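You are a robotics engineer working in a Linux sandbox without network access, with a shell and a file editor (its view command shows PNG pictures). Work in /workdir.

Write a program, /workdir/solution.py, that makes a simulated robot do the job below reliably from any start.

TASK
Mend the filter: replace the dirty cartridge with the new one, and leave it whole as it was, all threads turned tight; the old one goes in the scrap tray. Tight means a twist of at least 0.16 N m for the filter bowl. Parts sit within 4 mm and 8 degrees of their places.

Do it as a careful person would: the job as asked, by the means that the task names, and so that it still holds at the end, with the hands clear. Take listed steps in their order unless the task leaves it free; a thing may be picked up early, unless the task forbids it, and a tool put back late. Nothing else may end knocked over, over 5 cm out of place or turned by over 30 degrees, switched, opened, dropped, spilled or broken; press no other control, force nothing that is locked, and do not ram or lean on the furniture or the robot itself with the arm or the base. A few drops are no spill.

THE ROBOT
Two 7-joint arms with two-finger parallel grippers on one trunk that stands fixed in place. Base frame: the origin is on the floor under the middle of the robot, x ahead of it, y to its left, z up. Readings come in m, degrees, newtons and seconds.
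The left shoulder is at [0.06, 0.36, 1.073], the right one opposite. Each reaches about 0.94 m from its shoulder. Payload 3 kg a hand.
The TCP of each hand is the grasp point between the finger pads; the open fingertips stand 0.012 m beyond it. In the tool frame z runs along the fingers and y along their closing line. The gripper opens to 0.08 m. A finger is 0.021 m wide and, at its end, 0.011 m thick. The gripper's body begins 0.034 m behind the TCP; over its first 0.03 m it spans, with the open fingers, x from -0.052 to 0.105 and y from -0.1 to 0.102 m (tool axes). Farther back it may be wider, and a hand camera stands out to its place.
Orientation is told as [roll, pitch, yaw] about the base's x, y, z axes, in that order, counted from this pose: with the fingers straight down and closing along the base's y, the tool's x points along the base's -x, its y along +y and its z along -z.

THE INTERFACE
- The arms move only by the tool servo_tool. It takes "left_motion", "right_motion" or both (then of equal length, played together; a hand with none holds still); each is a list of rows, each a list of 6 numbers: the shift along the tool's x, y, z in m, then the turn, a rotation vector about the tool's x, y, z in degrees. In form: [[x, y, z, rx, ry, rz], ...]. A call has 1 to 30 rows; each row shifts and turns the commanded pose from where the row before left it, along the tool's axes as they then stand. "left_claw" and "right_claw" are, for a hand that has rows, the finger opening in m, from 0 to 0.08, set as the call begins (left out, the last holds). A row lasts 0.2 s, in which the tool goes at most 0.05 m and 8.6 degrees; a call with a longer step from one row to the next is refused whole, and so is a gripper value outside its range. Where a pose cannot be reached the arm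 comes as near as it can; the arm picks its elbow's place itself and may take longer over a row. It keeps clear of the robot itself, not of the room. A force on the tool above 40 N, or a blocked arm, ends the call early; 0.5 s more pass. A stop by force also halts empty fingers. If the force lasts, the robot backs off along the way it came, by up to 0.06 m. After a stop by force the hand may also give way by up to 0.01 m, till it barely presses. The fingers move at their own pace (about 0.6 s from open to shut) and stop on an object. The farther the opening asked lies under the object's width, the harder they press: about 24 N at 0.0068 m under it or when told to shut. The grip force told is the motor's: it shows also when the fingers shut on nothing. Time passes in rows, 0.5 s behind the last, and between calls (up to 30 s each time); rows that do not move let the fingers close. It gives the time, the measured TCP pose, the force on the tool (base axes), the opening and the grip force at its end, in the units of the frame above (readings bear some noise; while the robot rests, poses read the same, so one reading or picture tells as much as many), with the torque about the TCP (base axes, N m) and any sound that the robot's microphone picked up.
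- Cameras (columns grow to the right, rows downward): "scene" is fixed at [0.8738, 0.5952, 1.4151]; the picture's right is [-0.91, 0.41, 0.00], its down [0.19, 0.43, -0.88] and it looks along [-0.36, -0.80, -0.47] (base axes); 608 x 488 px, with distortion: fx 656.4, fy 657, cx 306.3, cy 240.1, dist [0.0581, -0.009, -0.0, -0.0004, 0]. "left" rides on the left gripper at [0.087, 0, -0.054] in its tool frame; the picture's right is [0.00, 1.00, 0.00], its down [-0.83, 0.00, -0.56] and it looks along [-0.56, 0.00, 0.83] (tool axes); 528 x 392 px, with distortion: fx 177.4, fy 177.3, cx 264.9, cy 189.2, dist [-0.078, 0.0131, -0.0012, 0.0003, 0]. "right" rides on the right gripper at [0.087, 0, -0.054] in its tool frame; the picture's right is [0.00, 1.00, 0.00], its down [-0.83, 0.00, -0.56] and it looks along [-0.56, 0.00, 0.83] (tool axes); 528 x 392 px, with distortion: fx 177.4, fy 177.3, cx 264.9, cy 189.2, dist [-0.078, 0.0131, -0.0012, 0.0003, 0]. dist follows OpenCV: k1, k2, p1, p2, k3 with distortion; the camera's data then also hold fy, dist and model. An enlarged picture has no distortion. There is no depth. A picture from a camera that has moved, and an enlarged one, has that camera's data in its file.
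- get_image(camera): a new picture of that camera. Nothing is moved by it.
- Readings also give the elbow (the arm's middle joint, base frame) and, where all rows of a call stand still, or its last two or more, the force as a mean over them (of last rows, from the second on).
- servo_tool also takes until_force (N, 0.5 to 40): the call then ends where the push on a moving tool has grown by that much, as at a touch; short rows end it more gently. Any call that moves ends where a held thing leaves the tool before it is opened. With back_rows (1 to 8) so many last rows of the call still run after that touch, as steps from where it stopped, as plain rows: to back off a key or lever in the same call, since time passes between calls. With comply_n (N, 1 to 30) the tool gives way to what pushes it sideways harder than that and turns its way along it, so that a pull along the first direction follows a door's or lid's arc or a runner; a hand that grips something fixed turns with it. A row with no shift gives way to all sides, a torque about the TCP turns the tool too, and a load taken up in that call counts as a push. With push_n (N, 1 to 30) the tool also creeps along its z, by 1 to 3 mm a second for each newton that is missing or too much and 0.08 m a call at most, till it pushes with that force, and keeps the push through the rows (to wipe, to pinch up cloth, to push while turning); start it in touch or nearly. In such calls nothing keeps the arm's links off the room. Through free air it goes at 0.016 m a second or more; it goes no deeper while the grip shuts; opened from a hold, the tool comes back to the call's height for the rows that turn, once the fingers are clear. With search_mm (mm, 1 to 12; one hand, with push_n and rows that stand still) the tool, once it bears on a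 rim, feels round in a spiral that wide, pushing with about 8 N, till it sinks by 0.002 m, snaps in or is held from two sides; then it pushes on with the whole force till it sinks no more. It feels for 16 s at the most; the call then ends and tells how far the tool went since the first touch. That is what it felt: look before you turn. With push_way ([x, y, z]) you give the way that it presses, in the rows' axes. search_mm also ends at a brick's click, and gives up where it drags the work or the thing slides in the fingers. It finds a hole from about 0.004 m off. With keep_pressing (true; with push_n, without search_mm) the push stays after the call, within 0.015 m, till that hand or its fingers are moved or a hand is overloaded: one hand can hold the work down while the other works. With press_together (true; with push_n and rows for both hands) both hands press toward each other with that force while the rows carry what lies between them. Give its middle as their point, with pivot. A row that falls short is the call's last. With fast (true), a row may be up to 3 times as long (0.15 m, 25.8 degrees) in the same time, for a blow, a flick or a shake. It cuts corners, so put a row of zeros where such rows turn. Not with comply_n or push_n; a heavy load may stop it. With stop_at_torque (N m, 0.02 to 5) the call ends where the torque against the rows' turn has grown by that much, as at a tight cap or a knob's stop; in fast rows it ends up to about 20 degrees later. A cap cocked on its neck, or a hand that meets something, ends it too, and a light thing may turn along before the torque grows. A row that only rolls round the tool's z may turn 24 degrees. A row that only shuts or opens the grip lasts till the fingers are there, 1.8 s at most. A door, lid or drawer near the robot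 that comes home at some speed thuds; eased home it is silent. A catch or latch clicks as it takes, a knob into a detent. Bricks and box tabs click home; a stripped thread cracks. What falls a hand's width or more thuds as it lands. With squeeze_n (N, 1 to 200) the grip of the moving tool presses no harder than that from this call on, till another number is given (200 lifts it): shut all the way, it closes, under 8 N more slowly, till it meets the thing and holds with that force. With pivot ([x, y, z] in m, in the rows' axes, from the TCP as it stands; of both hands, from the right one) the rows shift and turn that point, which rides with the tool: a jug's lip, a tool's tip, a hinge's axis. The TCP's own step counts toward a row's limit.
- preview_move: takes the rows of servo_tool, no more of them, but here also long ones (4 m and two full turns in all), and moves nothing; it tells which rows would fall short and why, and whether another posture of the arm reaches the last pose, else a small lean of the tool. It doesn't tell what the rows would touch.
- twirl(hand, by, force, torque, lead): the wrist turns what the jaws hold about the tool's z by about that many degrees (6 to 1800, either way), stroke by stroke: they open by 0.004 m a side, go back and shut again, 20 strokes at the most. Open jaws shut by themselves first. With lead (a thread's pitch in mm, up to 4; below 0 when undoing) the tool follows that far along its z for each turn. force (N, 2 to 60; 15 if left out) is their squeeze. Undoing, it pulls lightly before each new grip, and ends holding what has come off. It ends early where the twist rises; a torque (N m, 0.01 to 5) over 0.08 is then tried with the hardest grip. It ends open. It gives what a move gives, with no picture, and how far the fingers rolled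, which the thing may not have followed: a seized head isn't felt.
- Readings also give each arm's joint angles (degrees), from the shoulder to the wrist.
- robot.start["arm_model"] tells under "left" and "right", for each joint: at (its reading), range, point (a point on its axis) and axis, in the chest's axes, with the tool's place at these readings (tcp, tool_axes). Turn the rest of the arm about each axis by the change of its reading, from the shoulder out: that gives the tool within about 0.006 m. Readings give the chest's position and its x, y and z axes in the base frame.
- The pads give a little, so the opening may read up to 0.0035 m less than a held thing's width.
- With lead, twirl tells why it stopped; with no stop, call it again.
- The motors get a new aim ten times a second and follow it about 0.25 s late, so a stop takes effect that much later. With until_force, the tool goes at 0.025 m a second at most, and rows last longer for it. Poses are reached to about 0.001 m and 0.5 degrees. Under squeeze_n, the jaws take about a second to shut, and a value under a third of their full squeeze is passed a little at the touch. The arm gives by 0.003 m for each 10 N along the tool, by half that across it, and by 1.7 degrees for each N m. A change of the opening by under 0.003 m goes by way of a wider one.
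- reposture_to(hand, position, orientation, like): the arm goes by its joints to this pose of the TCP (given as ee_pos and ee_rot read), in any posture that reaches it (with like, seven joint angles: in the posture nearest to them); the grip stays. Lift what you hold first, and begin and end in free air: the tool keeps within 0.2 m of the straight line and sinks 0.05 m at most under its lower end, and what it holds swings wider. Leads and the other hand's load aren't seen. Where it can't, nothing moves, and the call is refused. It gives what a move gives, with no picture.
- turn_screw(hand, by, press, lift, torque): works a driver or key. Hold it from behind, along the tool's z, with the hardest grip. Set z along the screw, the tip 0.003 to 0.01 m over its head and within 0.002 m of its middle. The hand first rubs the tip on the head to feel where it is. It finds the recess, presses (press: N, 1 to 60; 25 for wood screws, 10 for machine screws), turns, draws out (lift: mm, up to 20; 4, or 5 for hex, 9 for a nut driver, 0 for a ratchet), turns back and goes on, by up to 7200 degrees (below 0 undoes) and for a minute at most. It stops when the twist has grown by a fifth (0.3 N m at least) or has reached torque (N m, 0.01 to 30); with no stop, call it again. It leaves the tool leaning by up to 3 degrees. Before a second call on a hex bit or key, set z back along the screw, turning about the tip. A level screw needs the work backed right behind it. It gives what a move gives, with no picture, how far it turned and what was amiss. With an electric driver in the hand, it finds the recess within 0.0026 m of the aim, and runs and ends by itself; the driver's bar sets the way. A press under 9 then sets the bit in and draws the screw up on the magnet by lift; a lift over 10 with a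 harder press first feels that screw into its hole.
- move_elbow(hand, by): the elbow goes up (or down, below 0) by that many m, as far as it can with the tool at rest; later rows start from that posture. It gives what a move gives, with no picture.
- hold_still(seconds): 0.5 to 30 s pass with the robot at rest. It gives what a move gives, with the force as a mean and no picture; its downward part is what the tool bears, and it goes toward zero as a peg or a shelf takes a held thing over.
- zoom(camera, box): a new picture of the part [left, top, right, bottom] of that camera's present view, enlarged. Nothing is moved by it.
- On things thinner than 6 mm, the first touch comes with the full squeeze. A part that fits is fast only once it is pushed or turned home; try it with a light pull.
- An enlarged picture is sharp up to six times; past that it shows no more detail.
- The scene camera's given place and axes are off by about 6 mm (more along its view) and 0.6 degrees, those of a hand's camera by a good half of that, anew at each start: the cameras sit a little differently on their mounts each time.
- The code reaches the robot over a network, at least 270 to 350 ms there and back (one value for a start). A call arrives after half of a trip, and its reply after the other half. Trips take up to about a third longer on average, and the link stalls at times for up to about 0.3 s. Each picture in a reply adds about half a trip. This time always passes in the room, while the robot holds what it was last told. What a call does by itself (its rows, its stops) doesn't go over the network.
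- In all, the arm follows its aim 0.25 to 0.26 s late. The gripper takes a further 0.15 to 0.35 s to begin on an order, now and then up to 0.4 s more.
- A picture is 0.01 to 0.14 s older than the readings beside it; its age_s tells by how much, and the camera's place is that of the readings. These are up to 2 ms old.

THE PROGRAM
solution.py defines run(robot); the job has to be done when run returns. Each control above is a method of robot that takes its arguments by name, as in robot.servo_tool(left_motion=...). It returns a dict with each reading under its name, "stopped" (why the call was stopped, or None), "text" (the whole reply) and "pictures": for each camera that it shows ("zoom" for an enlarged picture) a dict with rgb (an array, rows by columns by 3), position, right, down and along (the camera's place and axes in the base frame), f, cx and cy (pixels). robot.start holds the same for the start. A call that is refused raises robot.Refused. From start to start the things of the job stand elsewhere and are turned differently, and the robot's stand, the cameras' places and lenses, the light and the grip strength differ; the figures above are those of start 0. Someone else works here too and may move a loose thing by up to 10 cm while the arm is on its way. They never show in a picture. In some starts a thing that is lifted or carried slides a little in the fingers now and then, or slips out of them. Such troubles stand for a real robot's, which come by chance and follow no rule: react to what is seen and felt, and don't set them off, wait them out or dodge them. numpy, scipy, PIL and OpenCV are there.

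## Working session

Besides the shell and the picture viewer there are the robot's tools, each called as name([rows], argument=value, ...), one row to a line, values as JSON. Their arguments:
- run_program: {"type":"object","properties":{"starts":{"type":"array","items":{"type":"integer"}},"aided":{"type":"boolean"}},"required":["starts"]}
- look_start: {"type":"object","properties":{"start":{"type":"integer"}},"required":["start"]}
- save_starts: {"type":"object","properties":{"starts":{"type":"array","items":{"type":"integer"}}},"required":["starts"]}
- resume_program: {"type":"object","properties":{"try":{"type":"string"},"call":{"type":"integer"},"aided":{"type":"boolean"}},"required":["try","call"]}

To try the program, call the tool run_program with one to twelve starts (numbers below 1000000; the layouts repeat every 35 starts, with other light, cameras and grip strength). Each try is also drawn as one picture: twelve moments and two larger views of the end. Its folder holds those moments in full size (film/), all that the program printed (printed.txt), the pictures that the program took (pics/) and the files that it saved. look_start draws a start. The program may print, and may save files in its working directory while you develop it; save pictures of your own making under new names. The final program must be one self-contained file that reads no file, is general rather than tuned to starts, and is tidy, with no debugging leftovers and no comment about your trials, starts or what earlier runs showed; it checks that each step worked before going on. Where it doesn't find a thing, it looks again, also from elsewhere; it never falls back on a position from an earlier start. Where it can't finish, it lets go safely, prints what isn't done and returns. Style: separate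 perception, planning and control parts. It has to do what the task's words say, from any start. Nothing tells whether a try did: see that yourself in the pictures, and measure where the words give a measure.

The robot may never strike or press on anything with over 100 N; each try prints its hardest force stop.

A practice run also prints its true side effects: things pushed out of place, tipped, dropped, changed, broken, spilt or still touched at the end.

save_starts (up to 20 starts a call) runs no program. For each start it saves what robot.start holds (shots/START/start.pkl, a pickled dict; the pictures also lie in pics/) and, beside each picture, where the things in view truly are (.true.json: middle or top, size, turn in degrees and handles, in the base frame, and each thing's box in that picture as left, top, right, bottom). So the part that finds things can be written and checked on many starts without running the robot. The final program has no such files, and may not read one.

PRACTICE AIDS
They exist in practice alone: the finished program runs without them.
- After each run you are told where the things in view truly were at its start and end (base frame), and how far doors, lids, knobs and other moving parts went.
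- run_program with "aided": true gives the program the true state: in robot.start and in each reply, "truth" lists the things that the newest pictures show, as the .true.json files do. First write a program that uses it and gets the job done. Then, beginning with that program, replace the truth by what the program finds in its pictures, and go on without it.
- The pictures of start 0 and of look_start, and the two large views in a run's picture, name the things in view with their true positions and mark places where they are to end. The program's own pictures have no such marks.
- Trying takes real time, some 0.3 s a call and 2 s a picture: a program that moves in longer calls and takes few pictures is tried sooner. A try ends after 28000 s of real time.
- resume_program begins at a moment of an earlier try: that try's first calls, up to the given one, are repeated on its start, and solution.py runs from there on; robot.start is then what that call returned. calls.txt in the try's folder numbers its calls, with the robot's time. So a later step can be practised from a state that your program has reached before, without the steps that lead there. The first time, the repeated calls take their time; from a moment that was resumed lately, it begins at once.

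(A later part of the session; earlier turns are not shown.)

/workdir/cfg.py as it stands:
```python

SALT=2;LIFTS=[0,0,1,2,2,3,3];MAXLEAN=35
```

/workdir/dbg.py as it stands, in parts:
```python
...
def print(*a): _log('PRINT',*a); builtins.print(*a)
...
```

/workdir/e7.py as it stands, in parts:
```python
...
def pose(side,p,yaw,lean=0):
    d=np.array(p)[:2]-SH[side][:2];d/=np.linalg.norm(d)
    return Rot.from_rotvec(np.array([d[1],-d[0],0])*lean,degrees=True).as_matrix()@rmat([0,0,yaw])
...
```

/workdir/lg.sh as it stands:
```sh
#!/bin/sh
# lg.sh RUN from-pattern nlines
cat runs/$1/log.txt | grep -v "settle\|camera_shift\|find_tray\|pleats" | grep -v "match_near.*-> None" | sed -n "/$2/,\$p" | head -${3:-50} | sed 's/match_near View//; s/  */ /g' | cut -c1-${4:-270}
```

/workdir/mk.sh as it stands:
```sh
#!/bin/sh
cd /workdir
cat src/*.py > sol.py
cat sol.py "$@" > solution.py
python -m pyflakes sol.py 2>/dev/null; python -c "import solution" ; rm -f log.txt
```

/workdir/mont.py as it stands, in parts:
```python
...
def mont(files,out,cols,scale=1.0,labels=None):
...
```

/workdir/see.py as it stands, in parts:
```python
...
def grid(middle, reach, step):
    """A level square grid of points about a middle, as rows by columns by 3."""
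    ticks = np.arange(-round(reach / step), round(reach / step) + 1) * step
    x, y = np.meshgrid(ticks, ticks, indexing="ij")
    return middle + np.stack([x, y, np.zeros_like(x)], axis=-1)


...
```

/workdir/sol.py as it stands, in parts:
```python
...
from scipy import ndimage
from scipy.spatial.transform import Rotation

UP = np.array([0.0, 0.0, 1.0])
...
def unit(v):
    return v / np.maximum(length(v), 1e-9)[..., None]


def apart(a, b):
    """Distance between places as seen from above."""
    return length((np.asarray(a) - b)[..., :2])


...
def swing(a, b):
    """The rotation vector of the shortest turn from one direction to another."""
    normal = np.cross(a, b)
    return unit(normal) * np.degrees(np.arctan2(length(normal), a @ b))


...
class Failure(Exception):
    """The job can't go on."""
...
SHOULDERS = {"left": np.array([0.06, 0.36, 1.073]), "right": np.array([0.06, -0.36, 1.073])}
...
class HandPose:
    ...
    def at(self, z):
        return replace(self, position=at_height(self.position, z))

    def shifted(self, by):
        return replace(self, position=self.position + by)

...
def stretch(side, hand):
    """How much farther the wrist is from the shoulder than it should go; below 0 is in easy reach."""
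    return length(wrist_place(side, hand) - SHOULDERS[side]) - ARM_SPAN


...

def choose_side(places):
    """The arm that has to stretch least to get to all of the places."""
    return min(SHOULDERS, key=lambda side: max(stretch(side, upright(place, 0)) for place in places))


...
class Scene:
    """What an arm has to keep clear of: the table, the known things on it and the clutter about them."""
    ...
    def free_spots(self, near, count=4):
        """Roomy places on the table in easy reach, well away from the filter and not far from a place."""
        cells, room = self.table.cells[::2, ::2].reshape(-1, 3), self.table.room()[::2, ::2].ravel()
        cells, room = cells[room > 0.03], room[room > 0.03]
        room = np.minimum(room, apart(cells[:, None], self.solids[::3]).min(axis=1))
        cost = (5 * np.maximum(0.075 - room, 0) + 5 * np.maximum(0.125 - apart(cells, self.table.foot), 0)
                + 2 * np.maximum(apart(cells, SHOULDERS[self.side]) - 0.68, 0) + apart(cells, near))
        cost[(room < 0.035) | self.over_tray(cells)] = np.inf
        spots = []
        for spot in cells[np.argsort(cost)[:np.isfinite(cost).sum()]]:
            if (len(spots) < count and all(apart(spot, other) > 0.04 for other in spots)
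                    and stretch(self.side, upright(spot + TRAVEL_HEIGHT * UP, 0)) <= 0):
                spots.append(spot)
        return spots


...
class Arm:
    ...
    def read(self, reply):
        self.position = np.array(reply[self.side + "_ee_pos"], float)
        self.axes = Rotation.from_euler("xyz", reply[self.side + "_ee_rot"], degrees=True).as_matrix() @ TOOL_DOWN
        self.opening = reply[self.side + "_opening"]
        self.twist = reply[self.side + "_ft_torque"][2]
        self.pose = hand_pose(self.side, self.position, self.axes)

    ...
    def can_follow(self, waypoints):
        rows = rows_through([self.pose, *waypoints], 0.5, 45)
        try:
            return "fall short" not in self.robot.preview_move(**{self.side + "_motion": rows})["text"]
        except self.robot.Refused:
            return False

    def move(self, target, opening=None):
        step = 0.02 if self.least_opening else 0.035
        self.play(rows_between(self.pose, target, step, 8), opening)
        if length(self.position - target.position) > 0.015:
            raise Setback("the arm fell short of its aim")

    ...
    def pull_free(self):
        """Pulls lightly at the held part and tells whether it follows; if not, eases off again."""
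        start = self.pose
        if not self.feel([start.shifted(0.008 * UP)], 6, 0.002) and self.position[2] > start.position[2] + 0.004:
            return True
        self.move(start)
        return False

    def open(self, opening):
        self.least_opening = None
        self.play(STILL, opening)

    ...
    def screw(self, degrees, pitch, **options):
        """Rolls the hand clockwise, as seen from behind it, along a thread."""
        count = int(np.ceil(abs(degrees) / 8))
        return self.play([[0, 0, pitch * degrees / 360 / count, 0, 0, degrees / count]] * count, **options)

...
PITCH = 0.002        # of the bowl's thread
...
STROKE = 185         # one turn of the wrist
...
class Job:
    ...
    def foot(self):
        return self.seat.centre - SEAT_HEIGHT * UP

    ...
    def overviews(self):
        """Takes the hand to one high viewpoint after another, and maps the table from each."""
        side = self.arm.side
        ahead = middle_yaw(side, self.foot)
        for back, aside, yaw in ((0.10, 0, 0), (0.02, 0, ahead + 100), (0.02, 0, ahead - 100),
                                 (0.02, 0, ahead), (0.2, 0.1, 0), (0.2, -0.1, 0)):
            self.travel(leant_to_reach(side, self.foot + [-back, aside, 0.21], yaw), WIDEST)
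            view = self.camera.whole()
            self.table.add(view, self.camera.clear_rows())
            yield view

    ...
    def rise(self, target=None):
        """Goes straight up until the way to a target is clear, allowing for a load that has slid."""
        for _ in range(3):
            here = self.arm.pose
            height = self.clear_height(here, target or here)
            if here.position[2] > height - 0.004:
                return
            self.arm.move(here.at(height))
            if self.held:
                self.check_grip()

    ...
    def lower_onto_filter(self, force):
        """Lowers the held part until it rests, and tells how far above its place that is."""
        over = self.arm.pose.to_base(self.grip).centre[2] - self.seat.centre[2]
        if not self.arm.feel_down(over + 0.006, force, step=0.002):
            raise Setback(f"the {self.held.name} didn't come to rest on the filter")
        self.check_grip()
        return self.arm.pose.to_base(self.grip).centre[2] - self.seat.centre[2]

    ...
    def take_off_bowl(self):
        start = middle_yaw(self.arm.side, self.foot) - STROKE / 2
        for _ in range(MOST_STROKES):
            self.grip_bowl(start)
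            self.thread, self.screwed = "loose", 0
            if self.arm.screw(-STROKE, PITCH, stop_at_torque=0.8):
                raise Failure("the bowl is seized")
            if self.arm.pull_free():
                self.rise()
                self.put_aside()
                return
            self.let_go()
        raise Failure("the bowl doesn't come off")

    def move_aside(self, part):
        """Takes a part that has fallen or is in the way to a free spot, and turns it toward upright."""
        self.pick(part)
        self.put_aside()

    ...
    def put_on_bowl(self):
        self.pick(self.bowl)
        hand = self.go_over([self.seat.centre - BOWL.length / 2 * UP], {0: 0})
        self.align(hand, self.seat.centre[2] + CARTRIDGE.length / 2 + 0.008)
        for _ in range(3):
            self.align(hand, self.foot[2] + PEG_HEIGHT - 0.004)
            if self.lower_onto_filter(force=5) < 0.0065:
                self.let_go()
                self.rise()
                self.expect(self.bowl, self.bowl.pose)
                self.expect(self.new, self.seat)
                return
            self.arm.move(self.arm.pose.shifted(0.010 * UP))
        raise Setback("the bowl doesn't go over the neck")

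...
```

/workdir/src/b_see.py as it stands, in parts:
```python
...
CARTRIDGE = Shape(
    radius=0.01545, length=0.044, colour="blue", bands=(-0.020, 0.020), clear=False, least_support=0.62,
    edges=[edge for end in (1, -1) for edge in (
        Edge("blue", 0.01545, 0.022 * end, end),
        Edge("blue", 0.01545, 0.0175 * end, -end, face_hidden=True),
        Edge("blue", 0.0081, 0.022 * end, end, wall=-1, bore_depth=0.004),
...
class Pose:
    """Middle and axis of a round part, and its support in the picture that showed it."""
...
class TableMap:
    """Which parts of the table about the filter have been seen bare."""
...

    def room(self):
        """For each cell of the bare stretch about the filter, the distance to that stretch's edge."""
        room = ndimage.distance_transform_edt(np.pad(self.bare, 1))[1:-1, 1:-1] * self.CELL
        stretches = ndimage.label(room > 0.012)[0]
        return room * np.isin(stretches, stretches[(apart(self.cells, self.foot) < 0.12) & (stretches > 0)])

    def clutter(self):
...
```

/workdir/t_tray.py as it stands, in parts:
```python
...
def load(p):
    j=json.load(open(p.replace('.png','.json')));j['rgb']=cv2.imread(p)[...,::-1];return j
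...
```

resume_program(try="019_start10", call=64, aided=true)

```text
start 10: the program ran to its end; ended at 285 s after 97 calls; force stops 0; side effects: vf bowl is still touched; picture: runs/020_start10/film.png
truly, at the start (base frame, m): cartridge middle [0.692, -0.023, 0.872], turned -111.0 degrees; filter bowl middle [0.69, -0.115, 0.91], turned -90.0 degrees; dirty cartridge middle [0.69, -0.115, 0.91], turned -90.0 degrees; scrap top [0.53, -0.125, 0.854], turned 16.0 degrees; blue t-shirt middle [0.582, 0.169, 0.876]; scrap tray middle [0.53, -0.125, 0.861], turned 16.0 degrees; cup pallet middle [0.8, 0.345, 0.875], turned -90.0 degrees
truly, at the end (base frame, m): cartridge middle [0.692, -0.023, 0.872], turned -111.0 degrees; filter bowl middle [0.69, -0.115, 0.914], turned -78.0 degrees; dirty cartridge middle [0.69, -0.115, 0.91], turned -90.0 degrees; scrap top [0.53, -0.125, 0.854], turned 16.0 degrees; scrap tray middle [0.53, -0.125, 0.861], turned 16.0 degrees; blue t-shirt middle [0.582, 0.169, 0.876]
start hand z 1061.7 yaw 0 F [-0.8, 0.8, 1.2] Tz 0.0 [(0.914, 0, -68.0)]
trial 0 hand z 919.4 yaw 66 F [0.8, 2.0, -0.3] Tz -0.03 [(0.914, 0, -68.0)]
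 pull 6 stop True hand z 919.4 yaw 66 F [-0.4, -0.3, -1.1] Tz 0.0 [(0.914, 0, -68.0)]
 turn -30 stop True hand z 919.4 yaw 70 F [0.4, 1.7, -0.7] Tz 0.0 [(0.914, 0, -71.0)]
 pull 6 stop True hand z 919.4 yaw 70 F [1.1, -0.3, -0.4] Tz -0.03 [(0.914, 0, -71.0)]
 pull 12 stop True hand z 919.4 yaw 70 F [0.7, 0.4, 0.0] Tz -0.03 [(0.914, 0, -71.0)]
 turn 15 stop False hand z 919.4 yaw 55 F [0.0, 0.4, -2.8] Tz -0.05 [(0.914, 0, -86.0)]
 turn -35 stop False hand z 920.7 yaw 90 F [0.1, 0.1, -0.4] Tz 0.0 [(0.916, 0, -51.0)]
 pull 6 stop False hand z 927.5 yaw 90 F [-0.6, -0.6, 0.1] Tz 0.02 [(0.922, 0, -51.0)]
trial 1 hand z 919.7 yaw 66 F [0.7, -0.2, 0.6] Tz -0.02 [(0.914, 0, -74.0)]
 pull 6 stop True hand z 919.7 yaw 66 F [4.8, 3.2, -0.9] Tz 0.0 [(0.914, 0, -74.0)]
 turn -30 stop True hand z 919.5 yaw 69 F [-0.9, -1.9, 0.1] Tz -0.06 [(0.914, 0, -77.0)]
 pull 6 stop True hand z 919.5 yaw 69 F [-0.8, -3.1, -0.5] Tz -0.01 [(0.914, 0, -77.0)]
 pull 12 stop True hand z 919.6 yaw 69 F [-3.5, -3.3, -3.2] Tz -0.05 [(0.914, 0, -77.0)]
 turn 15 stop False hand z 919.5 yaw 54 F [-6.0, -6.6, -0.1] Tz 0.0 [(0.914, 0, -91.0)]
 turn -35 stop False hand z 920.8 yaw 89 F [-3.9, -3.2, -0.3] Tz 0.01 [(0.916, 0, -57.0)]
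 pull 6 stop False hand z 927.3 yaw 89 F [0.1, -0.6, 0.1] Tz 0.03 [(0.922, 0, -57.0)]
trial 2 hand z 919.9 yaw 66 F [-0.6, 0.6, 1.1] Tz 0.01 [(0.914, 0, -79.0)]
 pull 6 stop True hand z 919.9 yaw 66 F [0.5, 0.4, -0.1] Tz 0.01 [(0.914, 0, -79.0)]
 turn -30 stop False hand z 920.2 yaw 96 F [2.7, 0.4, 0.2] Tz 0.01 [(0.915, 0, -50.0)]
 pull 6 stop False hand z 926.9 yaw 96 F [0.6, -0.5, 0.3] Tz -0.03 [(0.921, 0, -49.0)]
trial 3 hand z 919.9 yaw 66 F [-0.4, -2.3, 0.3] Tz 0.06 [(0.914, 0, -80.0)]
 pull 6 stop True hand z 920.0 yaw 66 F [0.1, -0.1, 0.0] Tz 0.01 [(0.914, 0, -80.0)]
 turn -30 stop False hand z 920.0 yaw 96 F [0.6, -0.6, -0.2] Tz 0.0 [(0.914, 0, -49.0)]
 pull 6 stop False hand z 927.8 yaw 96 F [0.1, -0.6, 0.1] Tz 0.04 [(0.922, 0, -49.0)]
```

```bash
cd /workdir && python - <<'E'
def sub(f,a,b,n=1):
    s=open(f).read();assert s.count(a)==n,(f,a,s.count(a));open(f,'w').write(s.replace(a,b))
A='src/a_head.py';B='src/b_see.py';C='src/c_plan.py';J='src/e_job.py'
sub(A,'''    """The rotation vector of the shortest turn from one direction to another."""
    normal = np.cross(a, b)
''','''    """The rotation vector of the shortest turn from one direction to another; from down to up, about x."""
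    normal = np.cross(a, b) + [1e-8, 0, 0]
''')
sub(C,'''def choose_side(places):''','''def drawn_in(side, hand):
    """The hand, moved toward its shoulder until it is in easy reach."""
    return hand.shifted(max(stretch(side, hand) + 0.01, 0) * unit((SHOULDERS[side] - hand.position) * [1, 1, 0]))


def choose_side(places):''')
sub(J,'''            self.arm.move(here.at(height))
''','''            top = here.at(height)
            self.arm.move(top if self.arm.can_follow([top]) else drawn_in(self.arm.side, top))
''')
sub(J,'''            if self.arm.screw(-STROKE, PITCH, stop_at_torque=0.8):
                raise Failure("the bowl is seized")
''','''            if self.arm.screw(-STROKE, PITCH, stop_at_torque=0.8):
                self.rock_loose()
''')
sub(J,'''    def move_aside(self, part):''','''    def rock_loose(self):
        """Frees a bowl that binds at the start of its thread, by turning it in a little and back."""
        self.arm.screw(20, PITCH, stop_at_torque=0.15)
        if self.arm.screw(-45, PITCH, stop_at_torque=0.8):
            raise Failure("the bowl is seized")

    def move_aside(self, part):''')
sub(J,'''            if self.lower_onto_filter(force=5) < 0.0065:
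''','''            if self.lower_onto_filter(force=5) < 0.0065 or not self.arm.pull_free():
''')
sub(J,'''            self.arm.move(self.arm.pose.shifted(0.010 * UP))
''','')
E
./mk.sh; python - <<'E'
import pickle,glob,cv2,numpy as np
from sol import *
from mont import mont
ims=[];labs=[]
for d in sorted(glob.glob('runs/019*')):
    t=TableMap.__new__(TableMap);t.__dict__=pickle.load(open(d+'/table.pkl','rb'))
    r=t.room();im=np.dstack([t.seen*70+t.bare*60,t.seen*70+t.bare*60+np.minimum(r,0.1)*1200,t.seen*70+t.bare*60]).astype(np.uint8)[::-1,::-1]
    ims.append(cv2.resize(im,None,fx=2,fy=2,interpolation=0));labs.append(d[9:]+str(t.foot[:2].round(2)))
mont(ims,'v/maps.png',5,1,labs)
E
grep -h "free_spots" runs/019*/log.txt | cut -c1-160 | awk 'NR<=1 || NR%6==0' | head -12
```

```text
[56 145]    free_spots [ 0.6894 -0.1156  0.9889] -> [[ 0.6095 -0.011   0.8512],[0.5215 0.005  0.8512],[ 0.5695 -0.003   0.8512],[ 0.6175 -0.219   0.8512]]  
[101 235]    free_spots [ 0.553  -0.0566  0.9864] -> [[ 0.554  -0.0613  0.8501],[ 0.594  -0.0533  0.8501],[ 0.514  -0.0693  0.8501],[ 0.482  -0.0453  0.8501]]  
[53 135]    free_spots [ 0.74   -0.0143  0.9876] -> [[0.6516 0.0731 0.8505],[ 0.6916 -0.1269  0.8505],[0.6196 0.0411 0.8505],[0.6196 0.1051 0.8505]]  
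[210 413]    free_spots [ 0.5762 -0.0034  0.9814] -> [[ 0.6178 -0.0109  0.8508],[ 0.5778 -0.0029  0.8508],[0.5298 0.0211 0.8508],[ 0.4898 -0.0029  0.8508]]  
[326 598]    free_spots [ 0.5817 -0.0036  0.98  ] -> [[ 0.6178 -0.0109  0.8508],[ 0.5778 -0.0029  0.8508],[0.5298 0.0211 0.8508],[0.6578 0.0051 0.8508]]  
[443 787]    free_spots [5.769e-01 7.000e-04 9.811e-01] -> [[ 0.6178 -0.0109  0.8508],[ 0.5778 -0.0029  0.8508],[0.5298 0.0211 0.8508],[ 0.4898 -0.0029  0.8508]
[560 978]    free_spots [ 0.5781 -0.0038  0.9809] -> [[ 0.6178 -0.0109  0.8508],[ 0.5778 -0.0029  0.8508],[0.5298 0.0211 0.8508],[0.6578 0.0051 0.8508]]  
```

View /workdir/v/maps.png

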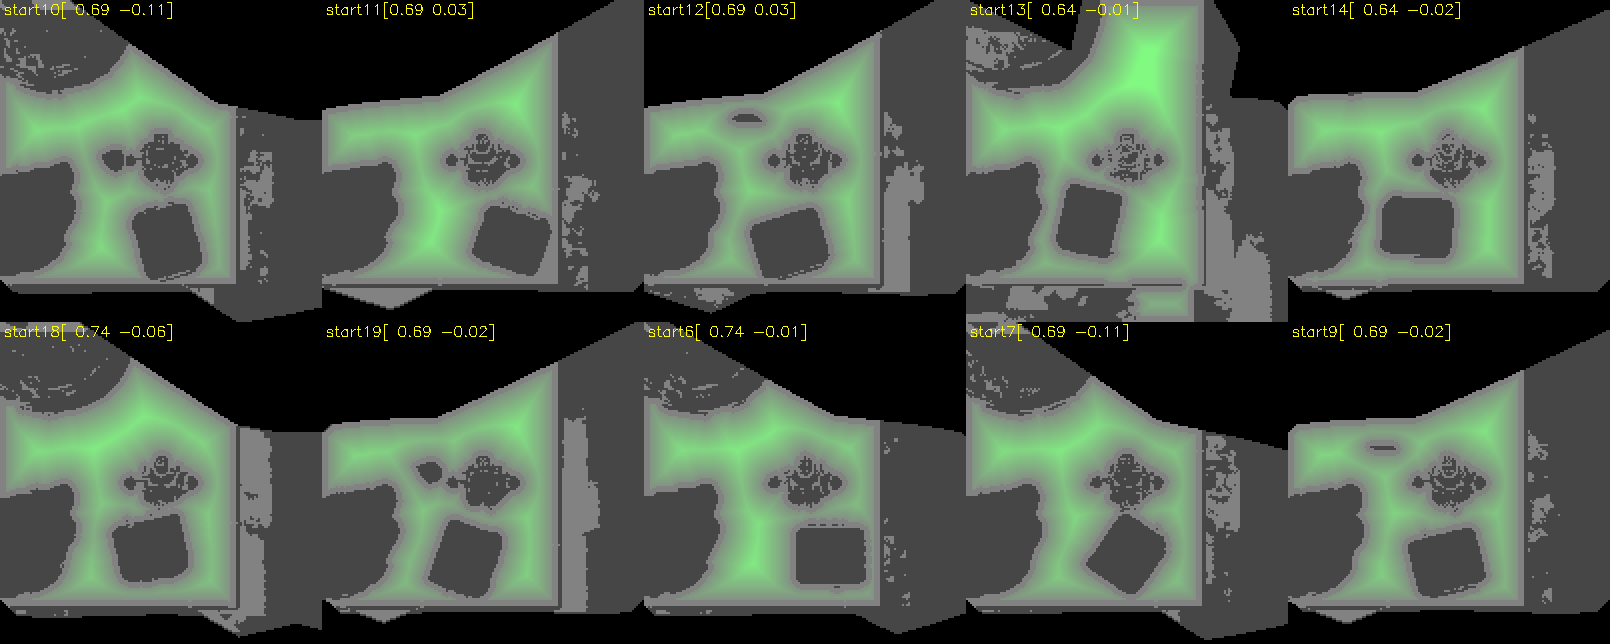

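```bash
cd /workdir && python - <<'E'
def sub(f,a,b,n=1):
    s=open(f).read();assert s.count(a)==n,(f,a,s.count(a));open(f,'w').write(s.replace(a,b))
A='src/a_head.py';B='src/b_see.py';C='src/c_plan.py';J='src/e_job.py'
sub(B,'''    def room(self):
        """For each cell of the bare stretch about the filter, the distance to that stretch's edge."""
        room = ndimage.distance_transform_edt(np.pad(self.bare, 1))[1:-1, 1:-1] * self.CELL
        stretches = ndimage.label(room > 0.012)[0]
        return room * np.isin(stretches, stretches[(apart(self.cells, self.foot) < 0.12) & (stretches > 0)])
''','''    def depth_in(self, region):
        return ndimage.distance_transform_edt(np.pad(region, 1))[1:-1, 1:-1] * self.CELL

    def room(self):
        """For each cell of the bare stretch about the filter, the distance to that stretch's edge."""
        room = self.depth_in(self.bare)
        stretches = ndimage.label(room > 0.012)[0]
        return room * np.isin(stretches, stretches[(apart(self.cells, self.foot) < 0.12) & (stretches > 0)])

    def inland(self):
        """For each cell, the distance to the table's outline as far as that has been seen."""
        table = np.uint8(self.room() > 0)
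        if table.any():
            cv2.fillConvexPoly(table, cv2.convexHull(cv2.findNonZero(table)), 1)
        return self.depth_in(table)
''')
sub(C,'''        """Roomy places on the table in easy reach, well away from the filter and not far from a place."""
        cells, room = self.table.cells[::2, ::2].reshape(-1, 3), self.table.room()[::2, ::2].ravel()
        cells, room = cells[room > 0.03], room[room > 0.03]
        room = np.minimum(room, apart(cells[:, None], self.solids[::3]).min(axis=1))
        cost = (5 * np.maximum(0.075 - room, 0) + 5 * np.maximum(0.125 - apart(cells, self.table.foot), 0)
                + 2 * np.maximum(apart(cells, SHOULDERS[self.side]) - 0.68, 0) + apart(cells, near))
''','''        """Roomy spots not far from a place, away from the filter, the table's edge and the limit of reach."""
        room = self.table.room()
        cells, inland, room = (grid[room > 0.03] for grid in (self.table.cells, self.table.inland(), room))
        room = np.minimum(room, cKDTree(self.solids[:, :2]).query(cells[:, :2])[0])
        leeway = np.minimum(inland, 0.85 - apart(cells, SHOULDERS[self.side]))
        cost = (5 * np.maximum(0.075 - room, 0) + 5 * np.maximum(0.125 - apart(cells, self.table.foot), 0)
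                + 4 * np.maximum(0.13 - leeway, 0) + apart(cells, near))
''')
sub(A,'from scipy.spatial.transform','from scipy.spatial import cKDTree\nfrom scipy.spatial.transform')
sub(J,'''((0.10, 0, 0), (0.02, 0, ahead + 100), (0.02, 0, ahead - 100),
                                 (0.02, 0, ahead), (0.2, 0.1, 0), (0.2, -0.1, 0)):''','''((0.10, 0, 0), (0.02, 0, ahead), (0.02, 0, ahead + np.sign(ahead) * 100),
                                 (0.02, 0, ahead - np.sign(ahead) * 100), (0.2, 0.1, 0), (0.2, -0.1, 0)):''')
E
./mk.sh; python - <<'E'
import pickle,glob,cv2,numpy as np,time,re
from sol import *
for d in sorted(glob.glob('runs/019*')):
    t=TableMap.__new__(TableMap);t.__dict__=pickle.load(open(d+'/table.pkl','rb'))
    D=pickle.load(open(d+'/fits.pkl','rb'));new=Pose(np.array(D[0]['truth']['cartridge']['centre']),UP)
    side=choose_side([t.foot+0.2*UP,new.centre]);t0=time.time()
    s=Scene(side,t,[(CARTRIDGE,new)],None,[]).free_spots(t.foot)
    print(d[9:],side,t.foot[:2].round(2),[(x-t.foot)[:2].round(2).tolist() for x in s],round(time.time()-t0,2))
E
sed -i 's/SALT=2/SALT=2/' cfg.py; ./mk.sh dbg.py cfg.py drop.py
```

```text
start10 right [ 0.69 -0.11] [[-0.08, 0.11], [-0.05, 0.13], [-0.12, 0.12], [-0.06, 0.07]] 0.03
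start11 left [0.69 0.03] [[-0.06, 0.11], [0.02, 0.13], [0.06, 0.12], [-0.02, 0.14]] 0.02
start12 left [0.69 0.03] [[-0.06, 0.11], [0.0, 0.13], [-0.1, 0.13], [-0.06, 0.07]] 0.03
start13 right [ 0.64 -0.01] [[0.12, -0.05], [-0.17, -0.04], [-0.13, -0.04], [0.01, 0.12]] 0.03
start14 left [ 0.64 -0.02] [[-0.03, 0.13], [0.01, 0.15], [0.04, 0.18], [-0.1, -0.08]] 0.03
start18 right [ 0.74 -0.06] [[-0.1, 0.13], [-0.05, 0.12], [-0.14, 0.14], [0.07, -0.09]] 0.04
start19 left [ 0.69 -0.02] [[-0.06, 0.12], [-0.1, 0.12], [-0.02, 0.14], [0.02, 0.17]] 0.03
start6 right [ 0.74 -0.01] [[-0.09, 0.09], [-0.12, 0.12], [-0.11, 0.05], [-0.06, 0.11]] 0.03
start7 right [ 0.69 -0.11] [[-0.07, 0.1], [-0.11, 0.11], [-0.04, 0.13], [-0.07, 0.06]] 0.03
start9 left [ 0.69 -0.02] [[-0.06, 0.11], [-0.02, 0.12], [-0.1, 0.12], [0.02, 0.16]] 0.03
```

run_program(starts=[7,10,13,19,20,21,23,24,25,27], aided=true)

```text
start 7: the program ran to its end; ended at 549 s after 270 calls; force stops 0; side effects: none; picture: runs/021_start7/film.png
truly, at the start (base frame, m): cartridge middle [0.71, 0.018, 0.872], turned 112.0 degrees; filter bowl middle [0.69, -0.115, 0.91], turned -90.0 degrees; dirty cartridge middle [0.69, -0.115, 0.91], turned -90.0 degrees; scrap top [0.549, -0.114, 0.854], turned -34.0 degrees; blue t-shirt middle [0.582, 0.169, 0.876]; scrap tray middle [0.549, -0.114, 0.861], turned -34.0 degrees; cup pallet middle [0.8, 0.345, 0.875], turned -90.0 degrees
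truly, at the end (base frame, m): cartridge middle [0.69, -0.116, 0.91], turned 114.0 degrees; filter bowl middle [0.69, -0.115, 0.91], turned 51.0 degrees; dirty cartridge middle [0.55, -0.115, 0.876], turned -73.0 degrees; scrap top [0.549, -0.114, 0.854], turned -34.0 degrees; scrap tray middle [0.549, -0.114, 0.861], turned -34.0 degrees; blue t-shirt middle [0.582, 0.169, 0.876]
Setback: dropped on purpose.
Setback: the bowl is no longer where it was.
The filter is mended.

start 10: the program ran to its end; ended at 478 s after 233 calls; force stops 0; side effects: none; picture: runs/021_start10/film.png
truly, at the start (base frame, m): cartridge middle [0.692, -0.023, 0.872], turned -111.0 degrees; filter bowl middle [0.69, -0.115, 0.91], turned -90.0 degrees; dirty cartridge middle [0.69, -0.115, 0.91], turned -90.0 degrees; scrap top [0.53, -0.125, 0.854], turned 16.0 degrees; blue t-shirt middle [0.582, 0.169, 0.876]; scrap tray middle [0.53, -0.125, 0.861], turned 16.0 degrees; cup pallet middle [0.8, 0.345, 0.875], turned -90.0 degrees
truly, at the end (base frame, m): cartridge middle [0.691, -0.115, 0.91], turned -111.0 degrees; filter bowl middle [0.69, -0.115, 0.91], turned -42.0 degrees; dirty cartridge middle [0.528, -0.125, 0.876], turned 31.0 degrees; scrap top [0.53, -0.125, 0.854], turned 16.0 degrees; scrap tray middle [0.53, -0.125, 0.861], turned 16.0 degrees; blue t-shirt middle [0.582, 0.169, 0.876]
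Setback: dropped on purpose.
The filter is mended.

start 13: the program ran to its end; ended at 712 s after 332 calls; force stops 0; side effects: none; picture: runs/021_start13/film.png
truly, at the start (base frame, m): cartridge middle [0.578, -0.105, 0.872], turned 150.0 degrees; filter bowl middle [0.64, -0.015, 0.91], turned -90.0 degrees; dirty cartridge middle [0.64, -0.015, 0.91], turned -90.0 degrees; scrap top [0.52, 0.06, 0.854], turned -13.0 degrees; blue t-shirt middle [0.532, 0.269, 0.876]; scrap tray middle [0.52, 0.06, 0.861], turned -13.0 degrees; cup pallet middle [0.75, 0.445, 0.875], turned -90.0 degrees
truly, at the end (base frame, m): cartridge middle [0.64, -0.016, 0.91], turned 150.0 degrees; filter bowl middle [0.64, -0.015, 0.91], turned -7.0 degrees; dirty cartridge middle [0.518, 0.06, 0.876], turned -105.0 degrees; scrap top [0.52, 0.06, 0.854], turned -13.0 degrees; scrap tray middle [0.52, 0.06, 0.861], turned -13.0 degrees; blue t-shirt middle [0.532, 0.269, 0.876]
Setback: the new cartridge is no longer where it was.
Setback: dropped on purpose.
The filter is mended.

start 19: the program ran to its end; ended at 1208 s after 699 calls; force stops 0; side effects: none; picture: runs/021_start19/film.png
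truly, at the start (base frame, m): cartridge middle [0.711, 0.089, 0.872], turned -59.0 degrees; filter bowl middle [0.69, -0.015, 0.91], turned -90.0 degrees; dirty cartridge middle [0.69, -0.015, 0.91], turned -90.0 degrees; scrap top [0.542, 0.02, 0.854], turned -19.0 degrees; blue t-shirt middle [0.582, 0.269, 0.876]; scrap tray middle [0.542, 0.02, 0.861], turned -19.0 degrees; cup pallet middle [0.8, 0.445, 0.875], turned -90.0 degrees
truly, at the end (base frame, m): cartridge middle [0.739, 0.118, 0.865], turned 81.0 degrees; filter bowl middle [0.636, 0.106, 0.88], turned -55.0 degrees; dirty cartridge middle [0.541, 0.019, 0.876], turned -76.0 degrees; scrap top [0.542, 0.02, 0.854], turned -19.0 degrees; blue t-shirt middle [0.582, 0.269, 0.876]; scrap tray middle [0.542, 0.02, 0.861], turned -19.0 degrees; cup pallet middle [0.8, 0.445, 0.875], turned -90.0 degrees
Setback: dropped on purpose.
Stopped: too many setbacks.
Not done: new cartridge into the filter; bowl on and tight.

start 20: the program ran to its end; ended at 464 s after 238 calls; force stops 0; side effects: none; picture: runs/021_start20/film.png
truly, at the start (base frame, m): cartridge middle [0.606, 0.176, 0.872], turned 178.0 degrees; filter bowl middle [0.74, 0.035, 0.91], turned -90.0 degrees; dirty cartridge middle [0.74, 0.035, 0.91], turned -90.0 degrees; scrap top [0.632, -0.011, 0.854], turned -59.0 degrees; blue t-shirt middle [0.632, 0.319, 0.876]; scrap tray middle [0.632, -0.011, 0.861], turned -59.0 degrees
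truly, at the end (base frame, m): cartridge middle [0.741, 0.034, 0.91], turned 175.0 degrees; filter bowl middle [0.74, 0.035, 0.91], turned -30.0 degrees; dirty cartridge middle [0.63, -0.013, 0.876], turned -91.0 degrees; scrap top [0.632, -0.011, 0.854], turned -59.0 degrees; scrap tray middle [0.632, -0.011, 0.861], turned -59.0 degrees; blue t-shirt middle [0.632, 0.319, 0.876]
Setback: the new cartridge is no longer where it was.
Setback: dropped on purpose.
The filter is mended.

start 21: the program ran to its end; ended at 1204 s after 459 calls; force stops 0; side effects: none; picture: runs/021_start21/film.png
truly, at the start (base frame, m): cartridge middle [0.659, 0.105, 0.872], turned -25.0 degrees; filter bowl middle [0.74, -0.015, 0.91], turned -90.0 degrees; dirty cartridge middle [0.74, -0.015, 0.91], turned -90.0 degrees; scrap top [0.602, -0.055, 0.854], turned -25.0 degrees; blue t-shirt middle [0.632, 0.269, 0.876]; scrap tray middle [0.602, -0.055, 0.861], turned -25.0 degrees
truly, at the end (base frame, m): cartridge middle [0.739, -0.015, 0.91], turned -174.0 degrees; filter bowl middle [0.74, -0.015, 0.91], turned 162.0 degrees; dirty cartridge middle [0.6, -0.054, 0.876], turned -72.0 degrees; scrap top [0.6, -0.055, 0.854], turned -25.0 degrees; scrap tray middle [0.6, -0.055, 0.861], turned -25.0 degrees; blue t-shirt middle [0.632, 0.269, 0.876]
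Setback: the bowl is no longer where it was.
Setback: dropped on purpose.
Setback: the new cartridge is no longer where it was.
The filter is mended.

start 23: the program ran to its end; ended at 1210 s after 567 calls; force stops 0; side effects: none; picture: runs/021_start23/film.png
truly, at the start (base frame, m): cartridge middle [0.647, 0.129, 0.872], turned -32.0 degrees; filter bowl middle [0.69, -0.015, 0.91], turned -90.0 degrees; dirty cartridge middle [0.69, -0.015, 0.91], turned -90.0 degrees; scrap top [0.563, -0.018, 0.854], turned -57.0 degrees; blue t-shirt middle [0.582, 0.269, 0.876]; scrap tray middle [0.563, -0.018, 0.861], turned -57.0 degrees; cup pallet middle [0.8, 0.445, 0.875], turned -90.0 degrees
truly, at the end (base frame, m): cartridge middle [0.69, -0.015, 0.91], turned 30.0 degrees; filter bowl middle [0.751, -0.043, 0.876], turned -28.0 degrees; dirty cartridge middle [0.561, -0.019, 0.876], turned -90.0 degrees; scrap top [0.563, -0.018, 0.854], turned -57.0 degrees; scrap tray middle [0.563, -0.018, 0.861], turned -57.0 degrees; blue t-shirt middle [0.582, 0.269, 0.876]
Setback: the hand met something on its way down.
Setback: dropped on purpose.
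Setback: the hand met something on its way down.
Setback: the hand met something on its way down.
Setback: the hand met something on its way down.
Setback: the hand met something on its way down.
Setback: the hand met something on its way down.
Setback: the hand met something on its way down.
Setback: the hand met something on its way down.
Setback: the hand met something on its way down.
Setback: the hand met something on its way down.
Setback: the hand met something on its way down.
Setback: the hand met something on its way down.
Setback: the hand met something on its way down.
Setback: the hand met something on its way down.
Setback: the hand met something on its way down.
Setback: the hand met something on its way down.
Setback: the hand met something on its way down.
Setback: the hand met something on its way down.
Setback: the hand met something on its way down.
Setback: the hand met something on its way down.
Setback: the hand met something on its way down.
Setback: the hand met something on its way down.
Setback: the hand met something on its way down.
Setback: the hand met something on its way down.
Setback: the hand met something on its way down.
Setback: the hand met something on its way down.
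Stopped: too many setbacks.
Not done: bowl on and tight.

start 24: the program ran to its end; ended at 441 s after 222 calls; force stops 0; side effects: none; picture: runs/021_start24/film.png
truly, at the start (base frame, m): cartridge middle [0.652, 0.045, 0.872], turned -138.0 degrees; filter bowl middle [0.69, -0.065, 0.91], turned -90.0 degrees; dirty cartridge middle [0.69, -0.065, 0.91], turned -90.0 degrees; scrap top [0.526, -0.128, 0.854], turned -95.0 degrees; blue t-shirt middle [0.582, 0.219, 0.876]; scrap tray middle [0.526, -0.128, 0.861], turned -95.0 degrees; cup pallet middle [0.8, 0.395, 0.875], turned -90.0 degrees
truly, at the end (base frame, m): cartridge middle [0.69, -0.064, 0.91], turned -142.0 degrees; filter bowl middle [0.69, -0.065, 0.91], turned 145.0 degrees; dirty cartridge middle [0.523, -0.129, 0.876], turned -135.0 degrees; scrap top [0.526, -0.128, 0.854], turned -95.0 degrees; scrap tray middle [0.526, -0.128, 0.861], turned -95.0 degrees; blue t-shirt middle [0.582, 0.219, 0.876]
Setback: dropped on purpose.
The filter is mended.

start 25: the program ran to its end; ended at 738 s after 355 calls; force stops 0; side effects: none; picture: runs/021_start25/film.png
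truly, at the start (base frame, m): cartridge middle [0.602, 0.145, 0.872], turned 152.0 degrees; filter bowl middle [0.74, -0.015, 0.91], turned -90.0 degrees; dirty cartridge middle [0.74, -0.015, 0.91], turned -90.0 degrees; scrap top [0.641, -0.026, 0.856], turned 87.0 degrees; blue t-shirt middle [0.632, 0.269, 0.876]; scrap tray middle [0.641, -0.026, 0.863], turned 87.0 degrees
truly, at the end (base frame, m): cartridge middle [0.739, -0.015, 0.91], turned 109.0 degrees; filter bowl middle [0.74, -0.015, 0.91], turned -73.0 degrees; dirty cartridge middle [0.64, -0.027, 0.878], turned -91.0 degrees; scrap top [0.641, -0.026, 0.856], turned 87.0 degrees; scrap tray middle [0.641, -0.026, 0.863], turned 87.0 degrees; blue t-shirt middle [0.632, 0.269, 0.875]
Setback: dropped on purpose.
Setback: the hand met something on its way down.
Setback: the hand met something on its way down.
Setback: the hand met something on its way down.
Setback: the hand met something on its way down.
Setback: the bowl is no longer where it was.
The filter is mended.

start 27: the program ran to its end; ended at 4567 s after 1194 calls; force stops 0; side effects: vf bowl on the floor; picture: runs/021_start27/film.png
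truly, at the start (base frame, m): cartridge middle [0.54, -0.002, 0.872], turned -133.0 degrees; filter bowl middle [0.69, -0.115, 0.91], turned -90.0 degrees; dirty cartridge middle [0.69, -0.115, 0.91], turned -90.0 degrees; scrap top [0.591, -0.173, 0.854], turned -73.0 degrees; blue t-shirt middle [0.582, 0.169, 0.876]; scrap tray middle [0.591, -0.173, 0.861], turned -73.0 degrees
truly, at the end (base frame, m): cartridge middle [0.54, -0.002, 0.872], turned -133.0 degrees; filter bowl middle [0.314, -0.307, 0.03], turned 71.0 degrees; dirty cartridge middle [0.69, -0.115, 0.91], turned -90.0 degrees; scrap top [0.591, -0.173, 0.854], turned -73.0 degrees; scrap tray middle [0.591, -0.173, 0.861], turned -73.0 degrees; blue t-shirt middle [0.582, 0.169, 0.876]
Setback: dropped on purpose.
Setback: the bowl is no longer where it was.
Setback: the bowl is no longer where it was.
Setback: the bowl is no longer where it was.
Setback: the bowl is no longer where it was.
Setback: the bowl is no longer where it was.
Setback: the bowl is no longer where it was.
Setback: the bowl is no longer where it was.
Setback: the bowl is no longer where it was.
Setback: the bowl is no longer where it was.
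Stopped: the bowl can't be found.
Not done: dirty cartridge into the scrap tray; new cartridge into the filter; bowl on and tight.
```

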